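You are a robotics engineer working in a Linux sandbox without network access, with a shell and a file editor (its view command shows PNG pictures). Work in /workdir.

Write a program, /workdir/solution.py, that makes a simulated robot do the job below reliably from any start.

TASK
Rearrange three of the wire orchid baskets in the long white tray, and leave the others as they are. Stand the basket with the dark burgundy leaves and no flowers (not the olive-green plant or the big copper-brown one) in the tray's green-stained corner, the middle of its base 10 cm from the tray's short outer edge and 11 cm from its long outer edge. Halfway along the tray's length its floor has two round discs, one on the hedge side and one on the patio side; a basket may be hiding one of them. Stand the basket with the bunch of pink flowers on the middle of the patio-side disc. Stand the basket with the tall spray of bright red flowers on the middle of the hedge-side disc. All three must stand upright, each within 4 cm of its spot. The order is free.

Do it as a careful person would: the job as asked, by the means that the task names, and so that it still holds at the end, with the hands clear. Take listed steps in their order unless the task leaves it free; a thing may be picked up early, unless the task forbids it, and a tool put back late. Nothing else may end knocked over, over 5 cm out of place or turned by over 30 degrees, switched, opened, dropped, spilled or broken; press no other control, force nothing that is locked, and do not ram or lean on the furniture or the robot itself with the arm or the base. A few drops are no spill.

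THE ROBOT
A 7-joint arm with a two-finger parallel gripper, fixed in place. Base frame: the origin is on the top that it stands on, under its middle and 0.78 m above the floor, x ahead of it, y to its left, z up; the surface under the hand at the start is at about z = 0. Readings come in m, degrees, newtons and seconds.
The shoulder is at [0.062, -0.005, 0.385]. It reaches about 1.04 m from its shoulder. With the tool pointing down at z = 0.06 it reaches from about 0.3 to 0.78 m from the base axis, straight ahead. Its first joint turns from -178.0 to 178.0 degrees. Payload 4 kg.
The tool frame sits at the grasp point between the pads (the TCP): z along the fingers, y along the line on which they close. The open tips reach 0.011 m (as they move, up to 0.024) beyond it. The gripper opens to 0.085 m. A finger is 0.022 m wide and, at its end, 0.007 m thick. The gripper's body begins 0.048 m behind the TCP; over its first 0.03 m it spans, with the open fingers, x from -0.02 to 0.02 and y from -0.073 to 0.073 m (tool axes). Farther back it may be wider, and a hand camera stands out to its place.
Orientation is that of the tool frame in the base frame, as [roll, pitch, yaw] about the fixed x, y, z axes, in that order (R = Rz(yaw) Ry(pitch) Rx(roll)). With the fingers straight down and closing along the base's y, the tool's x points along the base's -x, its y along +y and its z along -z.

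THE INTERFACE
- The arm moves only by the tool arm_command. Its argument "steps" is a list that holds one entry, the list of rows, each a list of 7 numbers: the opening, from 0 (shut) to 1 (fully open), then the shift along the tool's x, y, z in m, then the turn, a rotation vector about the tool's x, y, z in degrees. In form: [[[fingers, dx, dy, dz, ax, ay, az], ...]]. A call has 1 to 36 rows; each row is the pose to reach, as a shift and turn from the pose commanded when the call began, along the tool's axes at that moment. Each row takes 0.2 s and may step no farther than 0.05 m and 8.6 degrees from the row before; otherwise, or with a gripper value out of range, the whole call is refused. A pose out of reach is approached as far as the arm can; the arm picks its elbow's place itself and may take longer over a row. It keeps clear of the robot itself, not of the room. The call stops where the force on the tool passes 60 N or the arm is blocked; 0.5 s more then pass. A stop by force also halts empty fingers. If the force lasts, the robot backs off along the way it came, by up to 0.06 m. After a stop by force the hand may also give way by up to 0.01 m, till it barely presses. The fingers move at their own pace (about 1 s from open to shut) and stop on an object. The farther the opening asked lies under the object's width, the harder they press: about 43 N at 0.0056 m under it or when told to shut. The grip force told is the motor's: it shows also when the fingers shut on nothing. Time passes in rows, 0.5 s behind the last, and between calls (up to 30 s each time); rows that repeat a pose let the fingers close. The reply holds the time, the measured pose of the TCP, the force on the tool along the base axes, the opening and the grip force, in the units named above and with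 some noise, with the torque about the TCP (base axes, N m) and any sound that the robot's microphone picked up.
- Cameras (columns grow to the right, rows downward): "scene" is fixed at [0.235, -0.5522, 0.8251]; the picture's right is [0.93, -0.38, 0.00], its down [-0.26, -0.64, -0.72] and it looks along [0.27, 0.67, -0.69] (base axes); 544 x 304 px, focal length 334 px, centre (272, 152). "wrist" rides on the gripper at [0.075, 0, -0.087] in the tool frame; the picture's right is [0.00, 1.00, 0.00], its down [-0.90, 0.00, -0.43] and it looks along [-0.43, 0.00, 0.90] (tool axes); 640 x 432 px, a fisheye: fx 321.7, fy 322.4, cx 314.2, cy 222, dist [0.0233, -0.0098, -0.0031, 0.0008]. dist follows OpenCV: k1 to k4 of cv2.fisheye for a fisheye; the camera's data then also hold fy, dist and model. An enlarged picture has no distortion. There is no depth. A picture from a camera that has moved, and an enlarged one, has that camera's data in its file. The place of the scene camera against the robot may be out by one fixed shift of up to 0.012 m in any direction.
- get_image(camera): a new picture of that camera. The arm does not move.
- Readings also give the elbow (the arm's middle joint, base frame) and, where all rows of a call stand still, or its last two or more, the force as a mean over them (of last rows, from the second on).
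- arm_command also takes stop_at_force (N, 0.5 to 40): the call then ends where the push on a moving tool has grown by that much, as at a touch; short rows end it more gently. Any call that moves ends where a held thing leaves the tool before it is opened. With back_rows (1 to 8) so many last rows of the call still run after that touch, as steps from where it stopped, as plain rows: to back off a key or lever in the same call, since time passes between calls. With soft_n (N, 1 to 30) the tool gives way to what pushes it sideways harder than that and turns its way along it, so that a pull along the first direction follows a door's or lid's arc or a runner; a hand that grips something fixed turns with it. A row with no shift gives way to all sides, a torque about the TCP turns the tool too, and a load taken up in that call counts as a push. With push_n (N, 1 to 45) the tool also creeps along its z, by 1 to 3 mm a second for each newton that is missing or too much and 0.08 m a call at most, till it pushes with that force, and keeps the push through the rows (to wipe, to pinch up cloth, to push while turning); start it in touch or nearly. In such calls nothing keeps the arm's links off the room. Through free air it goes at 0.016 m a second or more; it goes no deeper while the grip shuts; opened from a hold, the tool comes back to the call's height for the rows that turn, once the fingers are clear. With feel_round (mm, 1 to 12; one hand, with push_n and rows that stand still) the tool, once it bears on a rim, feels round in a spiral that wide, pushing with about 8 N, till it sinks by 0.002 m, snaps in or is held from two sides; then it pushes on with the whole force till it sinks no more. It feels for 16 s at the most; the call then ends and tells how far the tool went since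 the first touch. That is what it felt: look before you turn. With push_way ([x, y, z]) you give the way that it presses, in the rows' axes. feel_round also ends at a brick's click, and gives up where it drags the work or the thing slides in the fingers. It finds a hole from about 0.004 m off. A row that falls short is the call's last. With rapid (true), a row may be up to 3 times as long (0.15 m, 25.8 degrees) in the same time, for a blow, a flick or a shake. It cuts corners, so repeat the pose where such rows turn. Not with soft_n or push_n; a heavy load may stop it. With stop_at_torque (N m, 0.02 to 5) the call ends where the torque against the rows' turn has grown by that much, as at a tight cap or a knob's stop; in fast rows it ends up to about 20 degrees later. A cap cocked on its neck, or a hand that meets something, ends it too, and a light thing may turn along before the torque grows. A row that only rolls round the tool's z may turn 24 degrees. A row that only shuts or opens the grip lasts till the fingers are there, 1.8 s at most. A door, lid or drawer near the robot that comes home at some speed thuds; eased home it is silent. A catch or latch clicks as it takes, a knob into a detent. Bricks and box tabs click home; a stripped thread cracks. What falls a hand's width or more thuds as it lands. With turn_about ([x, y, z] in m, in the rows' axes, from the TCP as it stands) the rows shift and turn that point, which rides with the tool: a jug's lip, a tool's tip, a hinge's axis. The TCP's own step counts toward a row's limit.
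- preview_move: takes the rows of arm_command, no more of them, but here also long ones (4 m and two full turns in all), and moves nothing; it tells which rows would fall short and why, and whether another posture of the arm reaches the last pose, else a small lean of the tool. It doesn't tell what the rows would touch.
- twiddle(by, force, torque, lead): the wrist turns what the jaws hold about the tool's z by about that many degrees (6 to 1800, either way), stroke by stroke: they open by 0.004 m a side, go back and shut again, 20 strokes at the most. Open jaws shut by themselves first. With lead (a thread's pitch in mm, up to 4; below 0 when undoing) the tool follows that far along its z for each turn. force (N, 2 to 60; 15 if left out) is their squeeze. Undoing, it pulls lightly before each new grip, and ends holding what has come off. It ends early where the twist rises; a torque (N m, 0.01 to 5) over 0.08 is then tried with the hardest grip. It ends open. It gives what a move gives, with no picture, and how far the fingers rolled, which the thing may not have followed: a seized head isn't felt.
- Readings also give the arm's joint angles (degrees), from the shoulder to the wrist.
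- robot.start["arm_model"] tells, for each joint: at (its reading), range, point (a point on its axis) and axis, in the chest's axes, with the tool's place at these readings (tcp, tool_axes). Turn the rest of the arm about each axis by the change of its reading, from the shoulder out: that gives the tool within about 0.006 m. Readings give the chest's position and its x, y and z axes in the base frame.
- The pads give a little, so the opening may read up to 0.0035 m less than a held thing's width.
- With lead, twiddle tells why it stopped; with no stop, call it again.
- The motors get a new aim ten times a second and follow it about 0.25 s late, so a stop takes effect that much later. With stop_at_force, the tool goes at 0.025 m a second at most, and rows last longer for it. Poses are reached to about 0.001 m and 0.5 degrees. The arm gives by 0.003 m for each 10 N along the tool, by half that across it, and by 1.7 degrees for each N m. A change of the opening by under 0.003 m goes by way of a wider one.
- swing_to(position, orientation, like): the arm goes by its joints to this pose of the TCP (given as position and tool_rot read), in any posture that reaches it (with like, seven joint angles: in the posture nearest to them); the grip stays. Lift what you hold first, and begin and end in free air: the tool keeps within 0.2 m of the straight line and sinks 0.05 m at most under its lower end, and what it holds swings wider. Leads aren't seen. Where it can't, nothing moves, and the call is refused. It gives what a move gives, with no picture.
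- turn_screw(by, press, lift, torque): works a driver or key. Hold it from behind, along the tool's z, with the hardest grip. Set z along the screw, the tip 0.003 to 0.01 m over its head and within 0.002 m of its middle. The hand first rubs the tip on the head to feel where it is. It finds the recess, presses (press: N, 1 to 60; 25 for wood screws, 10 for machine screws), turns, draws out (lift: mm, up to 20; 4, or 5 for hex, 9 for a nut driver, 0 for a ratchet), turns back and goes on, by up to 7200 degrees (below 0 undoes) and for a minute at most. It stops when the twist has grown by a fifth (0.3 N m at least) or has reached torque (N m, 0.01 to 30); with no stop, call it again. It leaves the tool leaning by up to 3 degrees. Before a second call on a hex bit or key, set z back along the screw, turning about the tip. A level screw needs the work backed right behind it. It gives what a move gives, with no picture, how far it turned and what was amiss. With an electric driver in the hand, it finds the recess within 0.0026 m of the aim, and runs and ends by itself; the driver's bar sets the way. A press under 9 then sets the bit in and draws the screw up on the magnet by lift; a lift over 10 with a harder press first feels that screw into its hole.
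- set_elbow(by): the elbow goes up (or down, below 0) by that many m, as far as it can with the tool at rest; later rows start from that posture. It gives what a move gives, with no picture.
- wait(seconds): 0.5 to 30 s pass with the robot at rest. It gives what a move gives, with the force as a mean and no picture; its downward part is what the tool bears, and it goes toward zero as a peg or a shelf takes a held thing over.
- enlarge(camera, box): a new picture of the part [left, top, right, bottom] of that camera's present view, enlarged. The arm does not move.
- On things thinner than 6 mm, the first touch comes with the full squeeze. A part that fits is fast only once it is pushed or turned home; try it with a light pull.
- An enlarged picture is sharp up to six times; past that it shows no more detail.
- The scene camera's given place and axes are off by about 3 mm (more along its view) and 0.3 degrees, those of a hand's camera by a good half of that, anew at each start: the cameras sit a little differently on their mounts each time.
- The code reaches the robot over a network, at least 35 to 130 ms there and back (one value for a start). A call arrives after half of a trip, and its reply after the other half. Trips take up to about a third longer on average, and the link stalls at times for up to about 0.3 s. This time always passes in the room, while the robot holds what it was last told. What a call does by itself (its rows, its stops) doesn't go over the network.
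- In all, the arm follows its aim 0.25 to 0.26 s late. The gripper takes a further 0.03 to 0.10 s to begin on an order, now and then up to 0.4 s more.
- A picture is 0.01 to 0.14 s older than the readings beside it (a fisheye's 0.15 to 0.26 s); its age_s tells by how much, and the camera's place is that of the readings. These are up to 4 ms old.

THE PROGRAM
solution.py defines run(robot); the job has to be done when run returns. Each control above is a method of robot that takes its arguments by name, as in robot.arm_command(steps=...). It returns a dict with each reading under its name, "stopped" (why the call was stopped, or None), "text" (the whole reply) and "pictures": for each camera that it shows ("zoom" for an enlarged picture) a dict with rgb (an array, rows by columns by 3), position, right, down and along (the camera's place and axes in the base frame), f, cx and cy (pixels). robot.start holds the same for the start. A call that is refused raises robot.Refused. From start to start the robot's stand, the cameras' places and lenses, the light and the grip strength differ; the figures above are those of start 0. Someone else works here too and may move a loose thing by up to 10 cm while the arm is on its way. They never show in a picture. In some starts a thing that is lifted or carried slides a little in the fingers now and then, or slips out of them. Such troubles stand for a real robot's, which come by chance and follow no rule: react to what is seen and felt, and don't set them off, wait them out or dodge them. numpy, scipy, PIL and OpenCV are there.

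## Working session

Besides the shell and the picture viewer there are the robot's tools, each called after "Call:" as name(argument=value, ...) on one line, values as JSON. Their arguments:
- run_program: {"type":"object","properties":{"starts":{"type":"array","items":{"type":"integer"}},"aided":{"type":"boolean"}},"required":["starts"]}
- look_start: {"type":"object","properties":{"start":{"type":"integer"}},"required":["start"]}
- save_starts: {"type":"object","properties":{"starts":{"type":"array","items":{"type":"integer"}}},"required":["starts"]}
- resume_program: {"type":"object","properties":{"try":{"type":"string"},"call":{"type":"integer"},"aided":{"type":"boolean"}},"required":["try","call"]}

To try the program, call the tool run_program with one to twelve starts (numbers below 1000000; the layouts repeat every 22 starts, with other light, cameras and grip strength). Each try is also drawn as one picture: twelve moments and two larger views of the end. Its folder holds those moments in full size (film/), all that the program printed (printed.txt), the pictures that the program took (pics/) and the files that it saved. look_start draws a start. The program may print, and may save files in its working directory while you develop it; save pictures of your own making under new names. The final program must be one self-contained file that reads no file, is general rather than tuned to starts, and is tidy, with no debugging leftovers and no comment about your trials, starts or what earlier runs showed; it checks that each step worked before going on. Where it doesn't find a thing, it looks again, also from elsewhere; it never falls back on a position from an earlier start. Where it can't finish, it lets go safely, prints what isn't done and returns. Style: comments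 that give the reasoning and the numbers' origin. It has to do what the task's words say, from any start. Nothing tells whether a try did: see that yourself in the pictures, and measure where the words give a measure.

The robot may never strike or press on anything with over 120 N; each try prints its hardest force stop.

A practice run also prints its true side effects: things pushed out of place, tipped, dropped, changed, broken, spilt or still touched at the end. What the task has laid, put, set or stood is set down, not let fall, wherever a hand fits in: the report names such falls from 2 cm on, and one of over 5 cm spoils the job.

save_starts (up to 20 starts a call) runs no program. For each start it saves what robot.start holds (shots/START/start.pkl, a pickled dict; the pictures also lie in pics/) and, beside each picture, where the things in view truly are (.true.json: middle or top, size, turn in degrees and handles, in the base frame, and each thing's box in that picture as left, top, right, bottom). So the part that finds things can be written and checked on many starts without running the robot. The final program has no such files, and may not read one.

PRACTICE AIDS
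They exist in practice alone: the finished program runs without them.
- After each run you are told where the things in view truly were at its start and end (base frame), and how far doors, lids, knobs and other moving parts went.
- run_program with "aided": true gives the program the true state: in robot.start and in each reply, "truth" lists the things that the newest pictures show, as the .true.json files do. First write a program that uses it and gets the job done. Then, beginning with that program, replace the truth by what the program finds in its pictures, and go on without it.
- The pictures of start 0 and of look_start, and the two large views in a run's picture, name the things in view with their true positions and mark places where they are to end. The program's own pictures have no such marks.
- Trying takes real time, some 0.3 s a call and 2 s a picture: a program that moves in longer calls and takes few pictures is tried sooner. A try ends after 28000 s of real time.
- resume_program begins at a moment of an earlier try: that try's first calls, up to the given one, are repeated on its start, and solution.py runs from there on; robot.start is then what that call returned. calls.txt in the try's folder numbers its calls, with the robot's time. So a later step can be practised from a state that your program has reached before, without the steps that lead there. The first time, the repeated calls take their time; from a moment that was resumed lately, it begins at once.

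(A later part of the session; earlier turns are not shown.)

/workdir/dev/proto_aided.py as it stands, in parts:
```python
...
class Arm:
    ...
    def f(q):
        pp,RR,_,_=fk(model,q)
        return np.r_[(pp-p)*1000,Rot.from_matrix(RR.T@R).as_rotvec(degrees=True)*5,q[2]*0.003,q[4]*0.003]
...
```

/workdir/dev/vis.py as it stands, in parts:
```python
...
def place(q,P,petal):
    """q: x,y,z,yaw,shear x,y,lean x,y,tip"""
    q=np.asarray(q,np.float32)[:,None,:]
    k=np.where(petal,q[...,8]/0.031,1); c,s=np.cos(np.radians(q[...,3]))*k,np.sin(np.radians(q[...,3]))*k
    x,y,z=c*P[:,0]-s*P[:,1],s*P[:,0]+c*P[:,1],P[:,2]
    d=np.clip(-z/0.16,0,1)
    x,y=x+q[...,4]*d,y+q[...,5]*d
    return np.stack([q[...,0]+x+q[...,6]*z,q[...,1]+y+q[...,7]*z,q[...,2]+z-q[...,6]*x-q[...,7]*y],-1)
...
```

View /workdir/dev/a.png

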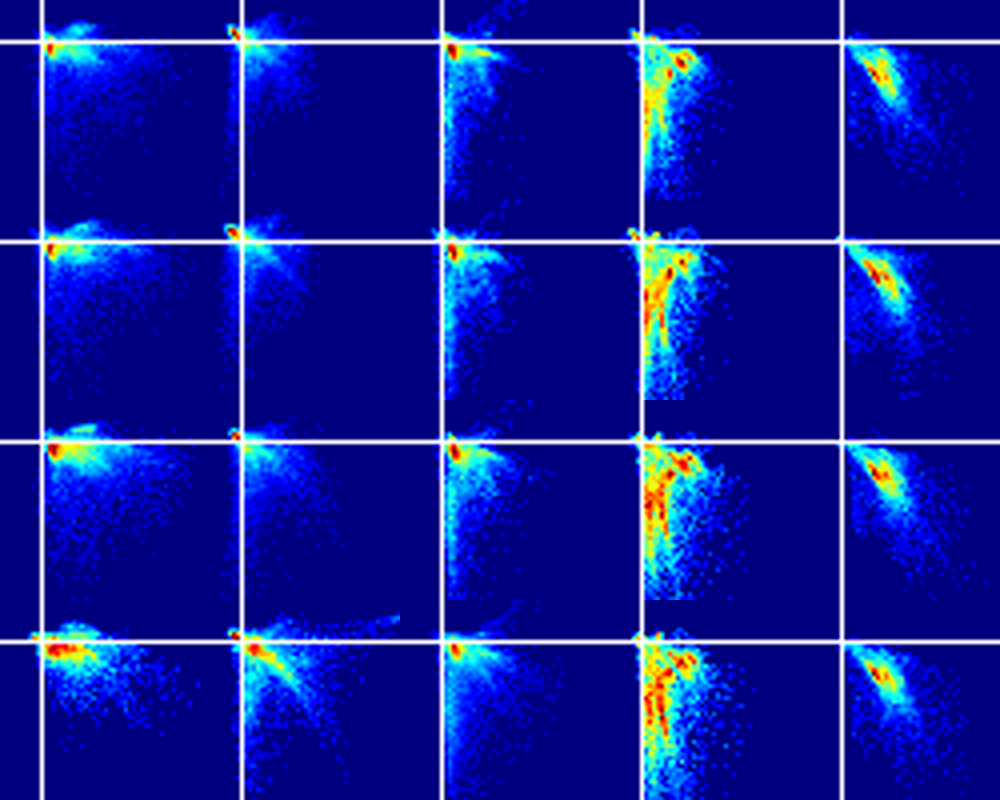

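Create /workdir/solution.py:
```python
"""Stand three of the wire orchid baskets on their spots in the long white tray.

Everything is found with the wrist camera: wire models of the tray and of a
basket are laid over the lines in pictures from several places, and the baskets
are told apart by leaves and flowers. A basket is pinched by the bow on top of
its hanger, carried just above the tray's floor and set down by touch. The tray
is surveyed anew before every move, so a basket that slipped, or that someone
shifted, is simply taken again from where it now stands.

Lengths are in m, angles in degrees, forces in N, all in the base frame.
"""
import cv2
import numpy as np
from scipy.optimize import linear_sum_assignment
from scipy.spatial import cKDTree
from scipy.spatial.transform import Rotation

# The tray as measured; u runs along it and v across it, from its middle.
TRAY_HALF = np.array([0.5, 0.2])
RIM_Z, CORNER_RADIUS = 0.05, 0.05
FLOOR_Z, DISC_Z, DISC_RADIUS = 0.005, 0.014, 0.043
DISCS = np.array([(-0.018, 0.078), (-0.020, -0.086),      # the pair halfway along
                  (-0.323, 0.080), (-0.330, -0.084), (0.307, 0.082), (0.309, -0.080)])
CORNER_INSET = np.array([0.10, 0.11])                     # from the task's words

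# A basket as measured, from the knot where its four hanger wires meet. The bow
# above the knot has four upright loops, one along each diagonal.
KNOT_HEIGHT, RIM_DROP, FOOT_HALF = 0.224, 0.16, 0.036
LOOP_TIP, LOOP_RISE = 0.031, 0.005
CAGE_DROP = [0.008, 0.02, 0.04, 0.06, 0.08, 0.10, 0.12, 0.14, 0.16, 0.224]
CAGE_RADIUS = [0.004, 0.009, 0.020, 0.031, 0.042, 0.051, 0.058, 0.0615, 0.063, 0.05]
WEIGHT = 3.6

# The robot: from its description, and the wrist's place from its arm model.
FULL_OPENING = 0.085
CAMERA_IN_TOOL = np.array([0.075, 0, -0.087])
CAMERA_AXES = np.array([[0, 1, 0], [-0.903, 0, -0.430], [-0.430, 0, 0.903]])
SHOULDER, WRIST_BACK = np.array([0.06, 0, 0.385]), 0.31
WRIST_RANGE = (0.30, 0.705)      # from the shoulder; leaves the elbow some bend each way
ELBOW_UP = [0, 10, 0, 80, 0, 55, 0]

TRAVEL_Z = 0.38                  # the tallest flowers end at about 0.30
CARRY_Z = DISC_Z + 0.014         # of the foot: clears the discs, yet a slip is a short fall
GOOD_ENOUGH = 0.02               # half of the task's tolerance
ROUNDS = 12                      # three moves and a check, with room for mishaps
ORDER = ("burgundy", "pink", "red")
UP = np.array([0.0, 0.0, 1.0])


class Trouble(Exception):
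    """A step did not work out; the hand is to let go and the tray be looked at again."""


# ---------------------------------------------------------------- geometry

def level(heading):
    """Level unit vector(s) of a heading."""
    h = np.radians(heading)
    return np.stack([np.cos(h), np.sin(h), 0 * h], -1)


def bearing(point):
    return np.degrees(np.arctan2(point[1], point[0]))


def wrapped(angle, period=360):
    return (angle + period / 2) % period - period / 2


def grid(*axes):
    return np.stack(np.meshgrid(*axes, indexing="ij"), -1).reshape(-1, len(axes))


def apart(a, b):
    """Distance in the plan."""
    return np.linalg.norm(np.asarray(a)[..., :2] - np.asarray(b)[..., :2], axis=-1)


def tool_axes(heading, tilt):
    """Fingers down, swung by tilt toward the heading; the camera is on the far side."""
    forward, t = level(heading), np.radians(tilt)
    x = np.cos(t) * forward + np.sin(t) * UP
    z = np.sin(t) * forward - np.cos(t) * UP
    return np.column_stack([x, np.cross(z, x), z])


def reachable(position, axes):
    wrist = position - WRIST_BACK * axes[:, 2]
    return WRIST_RANGE[0] < np.linalg.norm(wrist - SHOULDER) < WRIST_RANGE[1]


def segments(curves):
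    """Polylines as an array of segments, [segment, end, xyz]."""
    return np.concatenate([np.stack([c[:-1], c[1:]], 1) for c in curves]).astype(np.float32)


def climb(score, start, spread, rounds=6):
    """Local maximum of a rough score: sample around the best guess and narrow down."""
    rng = np.random.default_rng(0)
    best, spread = np.array(start, float), np.array(spread, float)
    for _ in range(rounds):
        tries = best + rng.standard_normal((200, len(best))) * spread
        elite = tries[np.argsort(-score(tries))[:20]]
        best, spread = elite.mean(0), (spread + elite.std(0)) / 2
    return best, score(best[None])[0]


def peaks(points, scores, gap, count):
    """Indices of the best scores, no two of their points nearer than gap."""
    scores, found = scores.copy(), []
    for _ in range(count):
        found.append(np.argmax(scores))
        scores[np.linalg.norm(points - points[found[-1]], axis=1) < gap] = -np.inf
    return found


# ---------------------------------------------------------------- pictures

class View:
    """An enlarged, and so undistorted, picture of the wrist camera."""

    def __init__(self, picture, opening):
        self.place = np.array(picture["position"], np.float32)
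        self.axes = np.array([picture[k] for k in ("right", "down", "along")], np.float32)
        self.f, self.cx, self.cy = picture["f"], picture["cx"], picture["cy"]
        rgb = np.asarray(picture["rgb"], np.float32)
        # The logarithm makes a wire in the shade as plain as one in the sun.
        self.log = np.log(rgb.mean(2) + 25)
        self.free = ~self._hand(opening)
        self._lines = {}
        # The bright, unclipped greys are the tray: scale colours so that it is (1, 1, 1).
        low, high = rgb.min(2), rgb.max(2)
        grey = (low > np.percentile(low, 70)) & (high < 245) & (low > 0.7 * high)
        cast = np.median(rgb[grey], 0) if grey.any() else np.ones(3)
        rgb = cv2.GaussianBlur(rgb, (0, 0), 0.8) * cast.mean() / cast
        self.rgb = (rgb / max(np.percentile(low, 97), 1)).astype(np.float32)

    def _hand(self, opening):
        """Pixels that show the gripper: rays that cross it at its front, middle or back."""
        rows, columns = np.indices(self.log.shape)
        rays = np.stack([(columns - self.cx) / self.f, (rows - self.cy) / self.f,
                         np.ones(rows.shape)], -1) @ CAMERA_AXES
        tips = 0.015 + 0.2 * (FULL_OPENING - opening)     # they advance as they shut
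        hand = np.zeros(rows.shape, bool)
        for x in (0.014, 0, -0.014):
            length = (x - CAMERA_IN_TOOL[0]) / np.minimum(rays[..., 0], -1e-3)
            aside = np.abs(length * rays[..., 1]) - opening / 2
            z = length * rays[..., 2] + CAMERA_IN_TOOL[2]
            hand |= (z < tips) & (aside < 0.02 + 0.7 * (tips - z)) & ((aside > -0.003) | (z < -0.055))
        return hand

    def pixels(self, points):
        x, y, z = np.moveaxis((np.asarray(points, np.float32) - self.place) @ self.axes.T, -1, 0)
        z = np.maximum(z, 1e-3)
        return self.cx + self.f * x / z, self.cy + self.f * y / z

    def read(self, image, column, row):
        """Values of an image at these pixels, and which of them the camera really sees."""
        height, width = self.log.shape
        inside = (column >= 0) & (column < width - 1) & (row >= 0) & (row < height - 1)
        index = np.where(inside, (row + 0.5).astype(np.int32) * width + (column + 0.5).astype(np.int32), 0)
        return image.reshape(height * width, *image.shape[2:])[index], inside & self.free.ravel()[index]

    def at(self, image, points):
        return self.read(image, *self.pixels(points))

    def sees(self, points):
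        return self.at(self.free, points)[1]

    def colours(self, points):
        values, seen = self.at(self.rgb, points)
        return values[seen]

    def lines(self, blur):
        """Local line direction (structure tensor) as a complex number of twice its angle.

        White wire is lighter than the hedge but darker than the sunlit tray, so
        only its direction counts. The size is near 1 for any clear line, and
        falls off for brightness steps under about 5 %, which is the cameras' grain.
        """
        key = round(2 * np.log2(max(blur, 0.7)))
        if key not in self._lines:
            wide = 2 ** (key / 2)
            fine = max(0.7, 0.4 * wide)
            gy, gx = np.gradient(cv2.GaussianBlur(self.log, (0, 0), fine))
            xx, yy, xy = (cv2.GaussianBlur(g, (0, 0), wide) for g in (gx * gx, gy * gy, gx * gy))
            self._lines[key] = ((yy - xx - 2j * xy) / (xx + yy + (0.02 / fine) ** 2)).astype(np.complex64)
        return self._lines[key]


def match(views, placed, poses, blur):
    """How well a wire model lies on lines of the pictures in each pose: 0 by chance, 1 at best.

    placed(poses) gives the model's segments; blur (m) is how far off a line may be.
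    """
    scores = []
    for first in range(0, len(poses), 1000):
        wires = placed(poses[first:first + 1000])
        middle = wires.reshape(-1, 3)[::37].mean(0)
        total = count = 0
        for view in views:
            column, row = view.pixels(wires)
            dc, dr = column[..., 1] - column[..., 0], row[..., 1] - row[..., 0]
            lines = view.lines(view.f * blur / np.linalg.norm(middle - view.place))
            line, seen = view.read(lines, column[..., 0] + dc / 2, row[..., 0] + dr / 2)
            along = (line.real * (dc * dc - dr * dr) + line.imag * 2 * dc * dr) / (dc * dc + dr * dr + 1e-6)
            total, count = total + (along * seen).sum(1), count + seen.sum(1)
        # A pose that is mostly out of sight must not win on the little that shows.
        scores.append(total / np.maximum(count, 0.8 * wires.shape[1]))
    return np.concatenate(scores)


def share(views, points, test):
    """The share of the colours seen at these points that pass test(red, green, blue)."""
    colours = np.concatenate([view.colours(points) for view in views])
    return test(*colours.T).mean() if len(colours) else 0.0


# ---------------------------------------------------------------- the tray

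def tray_wires():
    """The rim's outer edge with its round corners, then the discs' edges."""
    corners = [np.r_[sign * (TRAY_HALF - CORNER_RADIUS), RIM_Z] + CORNER_RADIUS * level(90 * k + np.linspace(0, 90, 5))
               for k, sign in enumerate(np.array([(1, 1), (-1, 1), (-1, -1), (1, -1)]))]
    sides = [np.linspace(corners[k - 1][-1], corners[k][0], 17 if k % 2 else 13) for k in range(4)]
    return segments(corners + sides), segments([np.r_[disc, 0] + DISC_EDGE for disc in DISCS])


def laid(poses, points):
    """Points of a flat thing's own frame for each pose (x, y, heading) of it."""
    turn = Rotation.from_euler("z", poses[:, 2:3], degrees=True).as_matrix().astype(np.float32)
    out = points.reshape(-1, 3).astype(np.float32) @ turn.transpose(0, 2, 1)
    out[..., :2] += poses[:, None, :2]
    return out.reshape(len(poses), *points.shape)


DISC_EDGE = DISC_RADIUS * level(np.arange(0, 361, 30)) + DISC_Z * UP
RIM_WIRES, DISC_WIRES = tray_wires()
TRAY_WIRES = np.concatenate([RIM_WIRES, DISC_WIRES])


def tray_match(views, poses, blur):
    return match(views, lambda p: laid(p, TRAY_WIRES), poses, blur)


def search_tray(view):
    """The tray's rough pose from one picture, anywhere within reach; None if it isn't there."""
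    low, high = view.rgb.min(2), view.rgb.max(2)
    pale = (low > 0.2) & (low > 0.62 * high)              # white, also in the shade
    rim = RIM_WIRES[::3, 0] * [0.96, 0.9, 1]

    def paleness(poses):
        value, seen = view.at(pale, laid(poses, rim))
        return (value & seen).sum(1) / np.maximum(seen.sum(1), 0.7 * len(rim))

    poses = grid(np.arange(0.2, 1.0, 0.016), np.arange(-0.6, 0.6, 0.016), np.arange(0, 180, 2))
    poses = np.concatenate([part[paleness(part) > 0.65] for part in np.array_split(poses, 20)])
    if not len(poses):
        return None
    poses = np.concatenate([poses, poses + [0, 0, 180]])  # the discs are not quite symmetric
    scores = tray_match([view], poses, 0.009) + paleness(poses)
    fits = []
    for index in peaks(poses * [1, 1, 0.006], scores, 0.04, 8):
        pose = poses[index]
        for blur in (0.005, 0.002):
            pose, score = climb(lambda p: tray_match([view], p, blur) + paleness(p), pose, [2 * blur, 2 * blur, 200 * blur])
        fits.append((score, pose))
    pose = max(fits, key=lambda fit: fit[0])[1]
    return pose if tray_match([view], pose[None], 0.002)[0] > 0.4 else None


class Tray:
    """The tray's pose and its discs, refined in a set of pictures."""

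    def __init__(self, views, rough):
        self.pose, self.score = climb(lambda p: tray_match(views, p, 0.0015), rough, [0.008, 0.008, 0.5], 8)
        self.discs = self.point(DISCS, DISC_Z)
        # A disc that shows is taken where it is seen; a hidden one stays where the tray has it.
        edge = segments([DISC_EDGE])
        for disc in self.discs[:2]:
            pose, score = climb(lambda p: match(views, lambda q: laid(q, edge), p, 0.0015),
                                np.r_[disc[:2], 0], [0.006, 0.006, 0])
            if score > 0.6:
                disc[:2] = pose[:2]

    def point(self, uv, z):
        uv = np.asarray(uv, float)
        return laid(self.pose[None], np.concatenate([uv, np.full(uv.shape[:-1] + (1,), z)], -1))[0].astype(float)

    def steady(self, foot):
        """Whether a foot there stands on the middle of a disc or clear of them all."""
        gap = apart(self.discs, foot).min()
        return gap < GOOD_ENOUGH or gap > DISC_RADIUS + FOOT_HALF * np.sqrt(2)

    def landmarks(self, views, feet):
        """Signs (u, v) of the green corner and sign of v on the hedge side; None if unclear."""
        signs = grid([-1, 1], [-1, 1])
        patch = grid(*[np.linspace(-0.04, 0.04, 17)] * 2)
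        stain = []
        for sign in signs:
            middle = sign * (TRAY_HALF - CORNER_INSET)
            covered = any(apart(foot, self.point(middle, 0)) < 0.07 for foot in feet)
            # Algae are yellow-green, rust is red; a plant's leaves might pass for a stain.
            green = share(views, self.point(middle + patch, FLOOR_Z), lambda r, g, b: (g > 1.2 * b) & (r < 1.08 * g))
            stain.append(green * (0.2 if covered else 1))
        beside = grid(np.linspace(-0.3, 0.4, 30), np.linspace(0.05, 0.15, 6) + TRAY_HALF[1])
        hedge = [share(views, self.point(beside * [1, side], RIM_Z), lambda r, g, b: (g > r) & (g > 1.2 * b))
                 for side in (-1, 1)]
        if max(stain) < max(0.05, 2 * sorted(stain)[-2]) or max(hedge) < max(0.2, 2 * min(hedge)):
            return None
        return signs[np.argmax(stain)], (-1, 1)[np.argmax(hedge)]

    def spots(self, corner, hedge):
        """Where each basket's foot is to stand."""
        uv = corner * (TRAY_HALF - CORNER_INSET)
        # On the very spot the foot would brush the next disc: go 8 mm clear of it,
        # which is halfway between that disc and the start of the end wall.
        disc = DISCS[np.argmin(apart(DISCS, uv))]
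        uv[0] = corner[0] * max(abs(uv[0]), abs(disc[0]) + DISC_RADIUS + FOOT_HALF + 0.008)
        on_hedge_side = int(np.sign(DISCS[1, 1]) == hedge)
        return {"burgundy": self.point(uv, FLOOR_Z),
                "pink": self.discs[1 - on_hedge_side], "red": self.discs[on_hedge_side]}


# ---------------------------------------------------------------- the baskets
# A basket's shape is nine numbers: the knot's x, y, z; its turns about z, x and y;
# where the body hangs under the knot (the hangers are bent a little); the loops' reach.

def basket_wires():
    """The bow's loops; then the hanger wires and the rim, whose sides bulge."""
    t = np.radians(np.arange(-150, 151, 25))
    loop = np.c_[LOOP_TIP - 0.0135 * (1 - np.cos(t)), LOOP_RISE + 0.0082 * np.sin(t)]
    drop = np.linspace(0.012, RIM_DROP, 16)
    hanger = np.c_[np.interp(drop, CAGE_DROP, CAGE_RADIUS), -drop]
    loops, hangers = ([c[:, :1] * level(h) + c[:, 1:] * UP for h in (45, 135, 225, 315)] for c in (loop, hanger))
    around = np.arange(0, 361, 15)
    rim = level(around) * (0.0575 - 0.0055 * np.cos(np.radians(4 * around)))[:, None] - RIM_DROP * UP
    return segments(loops), segments(hangers + [rim])


def basket_solid():
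    """Points that fill a basket and its bow, for keeping things apart."""
    points = grid(*[np.arange(-0.063, 0.064, 0.009)] * 2, np.arange(-KNOT_HEIGHT, 0.036, 0.009))
    radius = np.where(points[:, 2] > -0.008, LOOP_TIP, np.interp(-points[:, 2], CAGE_DROP, CAGE_RADIUS))
    return points[(apart(points, [0, 0]) < radius) & (np.abs(points[:, :2]).max(1) < 0.055)]


BOW_WIRES, CAGE_WIRES = basket_wires()
ALL_WIRES = np.concatenate([BOW_WIRES, CAGE_WIRES])
TOP_WIRES = ALL_WIRES[ALL_WIRES[:, 1, 2] > -0.04]
SOLID = basket_solid()
FOOT_CORNERS = grid([-FOOT_HALF, FOOT_HALF], [-FOOT_HALF, FOOT_HALF], [-KNOT_HEIGHT])


def shaped(shapes, points):
    """Points of the basket's own frame for each of these shapes."""
    shapes = np.asarray(shapes, np.float32)
    own = np.repeat(points.reshape(1, -1, 3).astype(np.float32), len(shapes), 0)
    drop = -own[0, :, 2:]
    own[..., :2] *= np.where(drop < 0.005, shapes[:, None, 8:] / LOOP_TIP, 1)
    own[..., :2] += shapes[:, None, 6:8] * np.clip(drop / RIM_DROP, 0, 1)
    turn = Rotation.from_euler("zxy", shapes[:, 3:6], degrees=True).as_matrix().astype(np.float32)
    return (own @ turn.transpose(0, 2, 1) + shapes[:, None, :3]).reshape(len(shapes), *points.shape)


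def basket_match(views, wires, blur):
    return lambda shapes: match(views, lambda s: shaped(s, wires), shapes, blur)


class Basket:
    def __init__(self, shape, score):
        self.shape, self.score = shape, score
        self.knot, self.yaw, self.lean = shape[:3], shape[3], np.hypot(*shape[4:6])
        self.turn = Rotation.from_euler("zxy", shape[3:6], degrees=True)
        corners = self.points(FOOT_CORNERS)
        self.foot, self.lowest = corners.mean(0), corners[:, 2].min()

    def points(self, own):
        return shaped(self.shape[None], own)[0].astype(float)

    def carried(self, before, after):
        """The basket once a hand that holds it has gone from one pose to another."""
        turn = Rotation.from_matrix(after[1] @ before[1].T)
        knot = after[0] + turn.apply(self.knot - before[0])
        return Basket(np.r_[knot, (turn * self.turn).as_euler("zxy", degrees=True), self.shape[6:]], self.score)


def fit_basket(views, body):
    """The basket whose body is about there: first its bow, then the cage under it."""
    # A bent hanger (0.02) and a foot on a disc's edge (0.04) put the knot this far aside.
    offsets = grid(*[np.arange(-0.06, 0.061, 0.004)] * 2)
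    offsets = offsets[apart(offsets, [0, 0]) < 0.062]
    shapes = np.array([[*(body[:2] + offset), KNOT_HEIGHT + z, yaw, 0, 0, 0, 0, LOOP_TIP]
                       for offset in offsets for z in (FLOOR_Z, DISC_Z) for yaw in range(0, 90, 10)])
    fits = []
    for index in peaks(shapes[:, :2], basket_match(views, TOP_WIRES, 0.002)(shapes), 0.009, 4):
        shape, _ = climb(basket_match(views, TOP_WIRES, 0.0014), shapes[index],
                         [0.002, 0.002, 0.003, 4, 0, 0, 0.01, 0.01, 0], 5)
        hung = np.tile(shape, (len(offsets), 1))
        hung[:, 6:8] = offsets
        shape = hung[np.argmax(basket_match(views, CAGE_WIRES, 0.002)(hung))]
        fits.append(Basket(*climb(basket_match(views, ALL_WIRES, 0.0012), shape,
                                  [0.001, 0.001, 0.001, 2, 0, 0, 0.002, 0.002, 0.001])))
    return max(fits, key=lambda basket: basket.score - 5 * max(0, apart(basket.foot, body) - 0.03))


def fit_lean(views, basket):
    """Share the body's offset out between a lean of the whole and a bend of the hanger."""
    def leaning(shapes):
        shapes = shapes.copy()
        swing = RIM_DROP * np.radians(np.c_[shapes[:, 5], -shapes[:, 4], 0 * shapes[:, 4]])
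        shapes[:, 6:8] += basket.turn.inv().apply(swing)[:, :2]       # the rim stays in place
        return shapes

    shape, score = climb(lambda s: basket_match(views, ALL_WIRES, 0.0012)(leaning(s)), basket.shape,
                         [0.001, 0.001, 0.001, 1, 5, 5, 0.001, 0.001, 0], 8)
    tilted = Basket(leaning(shape[None])[0], score)
    return tilted if tilted.lean > 4 else basket          # on a disc's edge it is 7 or more


def find_baskets(views, tray):
    """Every basket in the tray: a dark clump of stones with a hanger over it."""
    us, vs = np.arange(-0.45, 0.45, 0.004), np.arange(-0.16, 0.16, 0.004)
    points = tray.point(grid(us, vs), 0.045)              # the height of the stones

    def smooth(values):
        return cv2.GaussianBlur(values.reshape(len(us), len(vs)).astype(np.float32), (0, 0), 5).ravel()

    # The tray keeps 45 % of its blue in the shade; stones and leaves have less than 30 %.
    darkness = []
    for view in views:
        dark, seen = view.at(view.rgb[..., 2] < 0.3, points)
        darkness.append(np.where(smooth(seen) > 0.8, smooth(dark & seen), np.nan))
    darkness = np.nan_to_num(np.fmin.reduce(darkness))
    baskets = []
    for index in peaks(points, darkness, 0.08, 9):
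        body = points[index]
        showing = [view for view in views if view.sees(np.array([body, body + 0.19 * UP])).all()]
        if darkness[index] > 0.3 and showing:
            baskets.append(fit_basket(showing, body))
    kept = []
    for basket in sorted(baskets, key=lambda b: -b.score):
        if basket.score > 0.35 and all(apart(basket.foot, other.foot) > 0.08 for other in kept):
            kept.append(basket)
    return kept


def find_flowers(views, tray):
    """Points in space that are pink, or red and high up, from (nearly) every side."""
    tests = {"pink": ((0.03, 0.2), lambda r, g, b: (r > 1.3 * g) & (b > 1.12 * g) & (r > 0.3)),
             "red": ((0.17, 0.33), lambda r, g, b: (r > 2 * g) & (r > 1.8 * b) & (r > 0.12))}
    plan = tray.point(grid(np.arange(-0.55, 0.55, 0.006), np.arange(-0.26, 0.26, 0.006)), 0)
    flowers = {}
    for name, (heights, test) in tests.items():
        points = np.concatenate([plan + z * UP for z in np.arange(*heights, 0.006)])
        hits = misses = 0
        for view in views:
            mask = cv2.dilate(test(*np.moveaxis(view.rgb, 2, 0)).astype(np.uint8), np.ones((5, 5))) > 0
            hit, seen = view.at(mask, points)
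            hits, misses = hits + (hit & seen), misses + (~hit & seen)
        flowers[name] = points[(hits >= 2) & (misses <= hits // 4)]
    return flowers


def name_baskets(views, baskets, flowers):
    """Give each basket the name that suits it best, no name twice.

    The red spray leans as near to its neighbour as to its own basket, so the olive
    and the copper plant are named as well: that rules them out for the rest.
    """
    disc = grid(*[np.arange(-0.045, 0.045, 0.002)] * 2, [0.07])
    disc = disc[apart(disc, [0, 0]) < 0.045]
    names, suits = ("burgundy", "olive", "copper", "pink", "red"), []
    for basket in baskets:
        colours = np.concatenate([view.colours(basket.foot + disc) for view in views]) + 1e-3
        r, g, b = colours[(colours[:, 2] < 0.3) & (colours.max(1) > 0.08)].T
        redder, yellower = np.log(r / g), np.log(g / b)
        # Each plant's own hue makes up about half of what shows in its basket.
        hues = [(redder > 0.15) & (yellower < 0.4 * redder),
                (yellower > 0.3) & (redder < 0.5 * yellower),
                (redder > 0.2) & (yellower > 0.6 * redder) & (redder > 0.7 * yellower)]
        # Flowers hang within about 0.1 of their basket.
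        gaps = [apart(np.median(flowers[name], 0), basket.foot) if len(flowers[name]) else 1 for name in names[3:]]
        suits.append([hue.sum() / max(len(hue), 1) / 0.5 for hue in hues] + [np.clip(2 - gap / 0.1, 0, 1) for gap in gaps])
    suits = np.array(suits).reshape(-1, len(names))
    return {names[j]: baskets[i] for i, j in zip(*linear_sum_assignment(suits, maximize=True)) if suits[i, j] > 0.4}


class Scene:
    """What a set of pictures shows of the tray and what is in it."""

    def __init__(self, views, rough):
        self.views = views
        self.tray = Tray(views, rough)
        self.baskets = find_baskets(views, self.tray)
        self.flowers = find_flowers(views, self.tray)
        self.named = name_baskets(views, self.baskets, self.flowers)

    def own_flowers(self, name):
        return self.flowers.get(name, np.zeros((0, 3)))

    def obstacles(self, name):
        """All that this basket, and the hand with it, must keep off."""
        parts = [basket.points(SOLID) for basket in self.baskets if basket is not self.named[name]]
        parts += [points for owner, points in self.flowers.items() if owner != name]
        return cKDTree(np.concatenate(parts))


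# ---------------------------------------------------------------- planning

def room(tree, points):
    """The gap between points and obstacles; more than 0.03 is as good as 0.03."""
    return min(tree.query(points, distance_upper_bound=0.03)[0].min(initial=1), 0.03)


def hand_points(width, opening):
    """The gripper in the tool frame: fingers over their closing stroke, body, camera."""
    def box(x, y, z, step):
        return grid(*[np.linspace(a, b, int((b - a) / step) + 2) for a, b in (x, y, z)])

    half = np.concatenate([box((-0.011, 0.011), (width / 2, opening / 2 + 0.008), (-0.02, 0.018), 0.007),
                           box((-0.015, 0.015), (width / 2, opening / 2 + 0.022), (-0.048, -0.02), 0.01),
                           box((-0.02, 0.02), (0, 0.073), (-0.078, -0.048), 0.015),
                           box((-0.04, 0.04), (0, 0.05), (-0.2, -0.09), 0.02),
                           box((0.04, 0.095), (0, 0.025), (-0.12, -0.08), 0.02)])
    return np.concatenate([half, half * [1, -1, 1]])


class Grasp:
    """A pinch on the tips of two loops of the bow, one of eight around it.

    Heading along a diagonal, the pads meet opposite tips and the basket hangs
    plumb. Heading along a side, they meet the two near tips: that keeps the
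    fingers off flowers beside the bow, but the basket may swing a few degrees.
    """
    DEPTH = 0.009       # the tips start this high on the pads, which leaves 0.02 for a slide
    RUN_IN = 0.09       # the last stretch is along the fingers

    def __init__(self, basket, eighth, tilt):
        self.heading, self.tilt, self.opposite = basket.yaw + 45 * eighth, tilt, eighth % 2 == 1
        reach = basket.shape[8] * (1 if self.opposite else np.sqrt(0.5))
        self.width = 2 * reach + 0.002                    # the wire is 0.002 thick
        self.opening = min(self.width + 0.022, FULL_OPENING)
        pinch = LOOP_RISE * UP - (0 if self.opposite else reach) * level(45 * eighth)
        self.axes = basket.turn.as_matrix() @ tool_axes(45 * eighth, tilt)
        t = np.radians(tilt)
        on_pad = [min(self.DEPTH * np.sin(t), 0.005), 0, -self.DEPTH * np.cos(t)]
        self.position = basket.knot + basket.turn.apply(pinch) - self.axes @ on_pad
        self.before = self.position - self.RUN_IN * self.axes[:, 2]
        self.eighth = eighth


class Plan:
    """A grasp, the hand's pose at the spot, and the foot's way there."""

    def __init__(self, scene, name, basket, grasp, spot):
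        self.grasp, self.spot = grasp, spot
        # Between the disc and the end wall, the foot fits only square to the tray.
        turn = wrapped(scene.tray.pose[2] - basket.yaw, 90) if spot[2] < DISC_Z - 1e-3 else 0
        self.axes = tool_axes(grasp.heading + turn, grasp.tilt)
        self.start = basket.foot
        self.hand_over_foot = self.axes @ grasp.axes.T @ (grasp.position - basket.foot)
        self.position = spot + self.hand_over_foot
        self.hand = grasp.position + hand_points(grasp.width, grasp.opening) @ grasp.axes.T
        self.load = np.concatenate([basket.points(SOLID[::5]), scene.own_flowers(name)[::5], self.hand[::3]])
        self.way = None

    def in_reach(self):
        return all(reachable(position - back * axes[:, 2], axes) for back in (0, Grasp.RUN_IN)
                   for position, axes in ((self.grasp.position, self.grasp.axes), (self.position, self.axes)))

    def room_for_hand(self, trees):
        run_in = np.concatenate([self.hand - back * self.grasp.axes[:, 2] for back in (0, 0.03, 0.06)])
        return min(room(tree, run_in) for tree in trees)

    def find_way(self, tray, obstacles):
        """Go straight, or round one corner if that gives more room; return the least room."""
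        swing = Rotation.from_matrix(self.axes @ self.grasp.axes.T).as_rotvec()

        def rated(*corners):
            way = np.concatenate([np.linspace(a, b, int(apart(a, b) / 0.01) + 2)[1:]
                                  for a, b in zip((self.start, *corners), (*corners, self.spot))])
            way[:, 2] = CARRY_Z
            gaps = np.array([room(obstacles, foot + Rotation.from_rotvec(swing * (k + 1) / len(way)).apply(self.load - self.start))
                             for k, foot in enumerate(way)])
            return len(way) + 2e5 * (np.maximum(0.02 - gaps, 0) ** 2).sum(), gaps.min(), way

        best = rated()
        if best[1] < 0.012:
            corners = tray.point(grid(np.arange(-0.4, 0.41, 0.04), np.arange(-0.12, 0.121, 0.04)), 0)
            detour = apart(corners, self.start) + apart(corners, self.spot) - apart(self.start, self.spot)
            best = min([best] + [rated(corner) for corner in corners[detour < 0.15]], key=lambda r: r[0])
        self.way = best[2]
        return best[1]


def plans_for(scene, name, basket, spot):
    """The workable plans for moving a basket, best first."""
    obstacles, found = scene.obstacles(name), []
    trees = [obstacles, cKDTree(scene.own_flowers(name))]
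    for eighth in range(8):
        # The least tilt that reaches; the hand points away from the robot, more or less.
        plans = (Plan(scene, name, basket, Grasp(basket, eighth, tilt), spot) for tilt in range(10, 61, 5))
        plan = next((plan for plan in plans if plan.in_reach()), None)
        askew = abs(wrapped(basket.yaw + 45 * eighth - bearing(basket.knot)))
        if plan and askew < 80:
            gap = plan.room_for_hand(trees)
            cost = 200 * max(0, 0.015 - gap) + (0 if plan.grasp.opposite else 1) + askew / 90
            if gap > 0.004:
                found.append((cost, plan))
    # The obstacles' points are 0.009 apart, so a gap under 0.006 may be an overlap.
    return (plan for _, plan in sorted(found, key=lambda f: f[0]) if plan.find_way(scene.tray, obstacles) > 0.006)


# ---------------------------------------------------------------- the arm

class Arm:
    def __init__(self, robot):
        self.robot, self.reading = robot, robot.start
        self.fingers = 1.0
        self.opening = FULL_OPENING      # what the fingers open to when they let go
        self.tare = 0.0

    @property
    def position(self):
        return np.array(self.reading["position"], float)

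    @property
    def axes(self):
        return Rotation.from_euler("xyz", self.reading["tool_rot"], degrees=True).as_matrix()

    @property
    def pose(self):
        return self.position, self.axes

    def _row(self, position, axes):
        """A pose as the shift and turn from the present one."""
        return np.r_[self.axes.T @ (position - self.position), Rotation.from_matrix(self.axes.T @ axes).as_rotvec(degrees=True)]

    def _send(self, rows, **options):
        self.reading = self.robot.arm_command(steps=[[[self.fingers, *map(float, row)] for row in rows]], **options)

    def go(self, position, axes=None, step=0.035, **options):
        """Move in a straight line; tell whether the hand got there."""
        row = self._row(position, self.axes if axes is None else axes)
        count = int(max(np.linalg.norm(row[:3]) / step, np.linalg.norm(row[3:]) / 8)) + 1
        self._send([row * k / count for k in range(1, min(count, 36) + 1)], **options)
        if self.reading["stopped"]:
            return False
        if count > 36:
            return self.go(position, axes, step, **options)
        return np.linalg.norm(self.position - position) < 0.006

    def must_go(self, position, axes=None, **options):
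        if not self.go(position, axes, **options):
            raise Trouble(f"the hand did not get where it was sent ({self.reading['stopped'] or 'out of reach'})")

    def can_go(self, poses):
        rows = [[self.fingers, *map(float, self._row(*pose))] for pose in poses]
        return not self.robot.preview_move(steps=[rows]).get("would fall short")

    def rise(self, z):
        if self.position[2] < z - 0.005:
            self.go(np.r_[self.position[:2], z])

    def swing(self, position, axes):
        """Go to a pose high above the tray by the joints, which also puts the elbow up."""
        self.rise(TRAVEL_Z + 0.07)                        # a swing may sink by 0.05
        turn = Rotation.from_matrix(axes).as_euler("xyz", degrees=True)
        self.reading = self.robot.swing_to(position=position.tolist(), orientation=turn.tolist(), like=ELBOW_UP)

    def set_fingers(self, opening):
        self.fingers = float(opening / FULL_OPENING)
        self._send([np.zeros(6)])

    def load(self):
        """The weight on the hand, as a mean over a second at rest."""
        self.reading = self.robot.wait(seconds=1.0)
        return self.tare - self.reading["ft_force"][2]

    def lower(self):
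        """Go down until something else bears the basket; tell whether it does."""
        floor = FLOOR_Z + KNOT_HEIGHT - 0.02              # for the hand, with any grasp
        for _ in range(3):
            if self.load() < WEIGHT / 2:
                return True
            self.go(np.r_[self.position[:2], floor], step=0.003, stop_at_force=0.7 * WEIGHT)
        return self.load() < WEIGHT / 2

    def let_go(self):
        """Set down whatever hangs in the fingers, open them and back out."""
        if self.fingers == 0 and self.reading["width"] > 0.001:
            self.lower()
            self.set_fingers(self.opening)
        if self.position[2] < TRAVEL_Z - 0.1:
            self.go(self.position - Grasp.RUN_IN * self.axes[:, 2], step=0.02)
        self.rise(TRAVEL_Z)
        if self.fingers < 1:
            self.set_fingers(FULL_OPENING)

    def picture(self, target, half):
        """An enlargement around a point: unlike the plain picture it is exposed for that part."""
        x, y, z = CAMERA_AXES @ (self.axes.T @ (target - self.position) - CAMERA_IN_TOOL)
        # The fisheye's 322 pixels to the radian are close enough for aiming.
        pixel = [314, 222] + 322 * np.arctan2(np.hypot(x, y), z) * np.array([x, y]) / (np.hypot(x, y) + 1e-9)
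        column, row = np.clip(pixel, half, [640 - half, 432 - half]).astype(int).tolist()
        reply = self.robot.enlarge(camera="wrist", box=[column - half, row - half, column + half, row + half])
        return View(reply["pictures"]["zoom"], self.reading["width"])

    def picture_from(self, camera, target, half):
        """Bring the camera to a place, with the target above the fingers in its picture."""
        heading = bearing(camera)
        best = 15 + np.degrees(np.arctan2((target - camera) @ level(heading), camera[2] - target[2]))
        for tilt in sorted(range(0, 70, 5), key=lambda t: abs(t - best)):
            axes = tool_axes(heading, tilt)
            if reachable(camera - axes @ CAMERA_IN_TOOL, axes):
                break
        self.go(camera - axes @ CAMERA_IN_TOOL, axes)     # a picture from nearby does as well
        return self.picture(target, half)


# ---------------------------------------------------------------- the job

class Job:
    def __init__(self, robot):
        self.arm = Arm(robot)
        self.rough = None                # the tray's pose as last seen
        self.landmarks = None
        self.mishaps = 0                 # each one shifts the places that the camera looks from
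        self.left = list(ORDER)

    def overview(self):
        """One wide picture from high up; turn to either side until the tray is in it."""
        for heading in (0, 35, -35):
            axes = tool_axes(heading, 35)
            self.arm.swing(np.array([0.5, 0, 0.55]), axes)
            view = self.arm.picture(self.arm.position + 0.4 * axes[:, 2] - 0.12 * axes[:, 0], 216)
            if self.rough is None:
                self.rough = search_tray(view)
            if self.rough is not None:
                return view
        raise Trouble("the tray is not to be seen")

    def survey(self):
        """Pictures from along the tray, so that each basket shows in several."""
        views = [self.overview()]
        shift = (0, 0.05, -0.05)[self.mishaps % 3]
        targets = laid(self.rough[None], grid(np.linspace(-0.4, 0.4, 5), [0], [0.1]))[0].astype(float)
        for target in sorted(targets, key=np.linalg.norm):
            distance = np.clip(apart(target, [0, 0]) - 0.1, 0.33, 0.75)
            camera = distance * level(bearing(target)) + shift * level(bearing(target) + 90) + 0.62 * UP
            views.append(self.arm.picture_from(camera, target, 180))
        scene = Scene(views, self.rough)
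        if scene.tray.score < 0.4:
            self.rough = self.landmarks = None
            raise Trouble("the tray is not where it seemed to be")
        self.rough = scene.tray.pose
        self.landmarks = self.landmarks or scene.tray.landmarks(views, [b.foot for b in scene.baskets])
        if not self.landmarks:
            raise Trouble("the green corner or the hedge side is not clear")
        return scene

    def inspect(self, basket):
        """Three close pictures from around a basket: its shape to about 3 mm."""
        out = level(bearing(basket.foot))
        side = np.cross(UP, out)
        middle = np.r_[basket.foot[:2], 0.49] + (0, 0.03, -0.03)[self.mishaps % 3] * side
        middle -= out * np.clip(apart(basket.foot, [0, 0]) - 0.45, -0.05, 0.14)      # nor too near the robot
        views = [self.arm.picture_from(middle + ahead * out + aside * side, basket.foot + 0.15 * UP, 135)
                 for ahead, aside in ((0.04, 0.09), (-0.08, 0), (0.04, -0.09))]
        close = fit_lean(views, fit_basket(views, basket.foot))
        if close.score < 0.38 or apart(close.foot, basket.foot) > 0.03:
            raise Trouble("a basket is no longer where it was seen")
        return close, views

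    def confirm(self, basket, half):
        """Make sure by a new picture that the basket stands where it stood."""
        view = self.arm.picture(basket.knot - 0.04 * UP, half)
        shape, score = climb(basket_match([view], ALL_WIRES, 0.0014), basket.shape, [0.002, 0.002, 0.002, 2, 0, 0, 0.002, 0.002, 0])
        if score < 0.33 or apart(shape, basket.knot) > 0.007:
            raise Trouble("the basket has been shifted")
        return Basket(shape, score)

    def pick_up(self, basket, grasp):
        """Pinch the bow and return the basket as seen between the fingers."""
        arm = self.arm
        arm.opening = grasp.opening
        arm.must_go(np.r_[grasp.before[:2], TRAVEL_Z], grasp.axes)
        arm.set_fingers(grasp.opening)
        arm.must_go(grasp.before, grasp.axes)
        self.confirm(basket, 120)
        arm.must_go(grasp.position, grasp.axes, step=0.01, stop_at_force=3)
        basket = self.confirm(basket, 160)
        arm.tare -= arm.load()
        arm.set_fingers(0)
        if abs(arm.reading["width"] - grasp.width) > 0.007:
            raise Trouble("the fingers did not shut on the bow's tips")
        return basket

    def watch(self, expected):
        """The basket as it now hangs in the hand: it may have slid down, turned or swung."""
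        view = self.arm.picture(expected.knot - 0.06 * UP, 160)
        fits = []
        for slide in (0, 0.007, 0.014):
            shape = expected.shape - np.r_[slide * UP, np.zeros(6)]
            shape, _ = climb(basket_match([view], ALL_WIRES, 0.002), shape, [0.001, 0.001, 0.003, 2, 3, 3, 0, 0, 0], 5)
            fits.append(Basket(*climb(basket_match([view], ALL_WIRES, 0.0012), shape, [0.001, 0.001, 0.002, 1, 1, 1, 0, 0, 0], 5)))
        basket = max(fits, key=lambda fit: fit.score)
        if basket.score < 0.3:
            raise Trouble("the basket does not hang in the hand as it should")
        return basket

    def carry(self, basket, plan, tray):
        """Lift the basket and take it along its way in short stretches, checking after each."""
        arm = self.arm
        width, grasped, hanging = arm.reading["width"], arm.pose, basket.knot[2] - arm.position[2]
        swing = Rotation.from_matrix(plan.axes @ grasped[1].T).as_rotvec()
        # The basket stands on the floor or on a disc, which tells how far off the pictures' heights are.
        error = basket.lowest - np.clip(basket.lowest, FLOOR_Z, DISC_Z)

        def stretch(foot, part):
            """Bring the foot over a point, with that part of the whole turn made."""
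            before, axes = arm.pose, Rotation.from_rotvec(swing * part).as_matrix() @ grasped[1]
            turned = basket.carried(before, (arm.position, axes))
            shift = np.r_[(foot - turned.foot)[:2], CARRY_Z + error - turned.lowest]
            arrived = arm.go(arm.position + shift, axes, step=0.012)
            light = arm.tare - arm.reading["ft_force"][2] < WEIGHT / 2
            if abs(arm.reading["width"] - width) > 0.005 or (light and not arrived):
                raise Trouble("the basket slipped out of the pinch")
            if not arrived:
                raise Trouble("the hand was stopped on its way")
            return self.watch(basket.carried(before, arm.pose))

        basket = stretch(basket.foot, 0)
        if arm.load() < WEIGHT / 2:
            basket = stretch(basket.foot, 0)
            if arm.load() < WEIGHT / 2:
                raise Trouble("the basket did not come up")
        done, last = 0, len(plan.way)
        while done < last:
            # A basket that has slid halfway down the pads is set down at the next flat place.
            if hanging - (basket.knot[2] - arm.position[2]) > 0.011 and last == len(plan.way):
                if tray.steady(basket.foot) and last - done > 3:
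                    break
                last = next((k + 1 for k in range(done, last) if tray.steady(plan.way[k])), last)
            done = min(done + 6, last)
            basket = stretch(plan.way[done - 1], done / len(plan.way))
        if done == len(plan.way) and apart(basket.foot, plan.spot) > 0.003:
            basket = stretch(plan.spot, 1)
        if not arm.lower():
            raise Trouble("nothing takes the basket's weight")

    def move(self, scene, name, spot):
        """Take a basket to its spot; False if there is no clear way to do so now."""
        if any(apart(other.foot, spot) < 0.105 for other in scene.baskets if other is not scene.named[name]):
            return False                                  # a basket is 0.104 across
        basket, views = self.inspect(scene.named[name])
        scene.flowers = find_flowers(scene.views + views, scene.tray)
        for plan in plans_for(scene, name, basket, spot):
            grasp = plan.grasp
            if self.arm.can_go([(np.r_[grasp.before[:2], TRAVEL_Z], grasp.axes), (grasp.before, grasp.axes),
                                (grasp.position, grasp.axes), (plan.position, plan.axes)]):
                self.carry(self.pick_up(basket, grasp), plan, scene.tray)
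                return True
        return False

    def round(self):
        """Look, and move one basket that is not on its spot; True once all three stand right."""
        scene = self.survey()
        spots = scene.tray.spots(*self.landmarks)
        self.left = [name for name in ORDER
                     if name not in scene.named or apart(scene.named[name].foot, spots[name]) > GOOD_ENOUGH + 0.005]
        if not self.left:
            self.left = list(ORDER)
            for name in ORDER:
                close, _ = self.inspect(scene.named[name])
                if apart(close.foot, spots[name]) < GOOD_ENOUGH and close.lean == 0:
                    self.left.remove(name)
                    print(f"The {name} basket stands upright, {1000 * apart(close.foot, spots[name]):.0f} mm from its spot.")
            if not self.left:
                return True
        if not any(self.move(scene, name, spots[name]) for name in self.left if name in scene.named):
            raise Trouble("no basket that is still to be moved is both in sight and free to go")
        return False


def run(robot):
    job = Job(robot)
    for _ in range(ROUNDS):
        try:
            if job.round():
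                print("All three baskets stand on their spots.")
                return
        except (Trouble, robot.Refused) as trouble:
            job.mishaps += 1
            print(f"Looking again: {trouble}.")
        job.arm.let_go()
    print("Not done, or not confirmed:", ", ".join(f"the {name} basket" for name in job.left))
```

```text
Existing file was successfully overwritten at /workdir/solution.py
```

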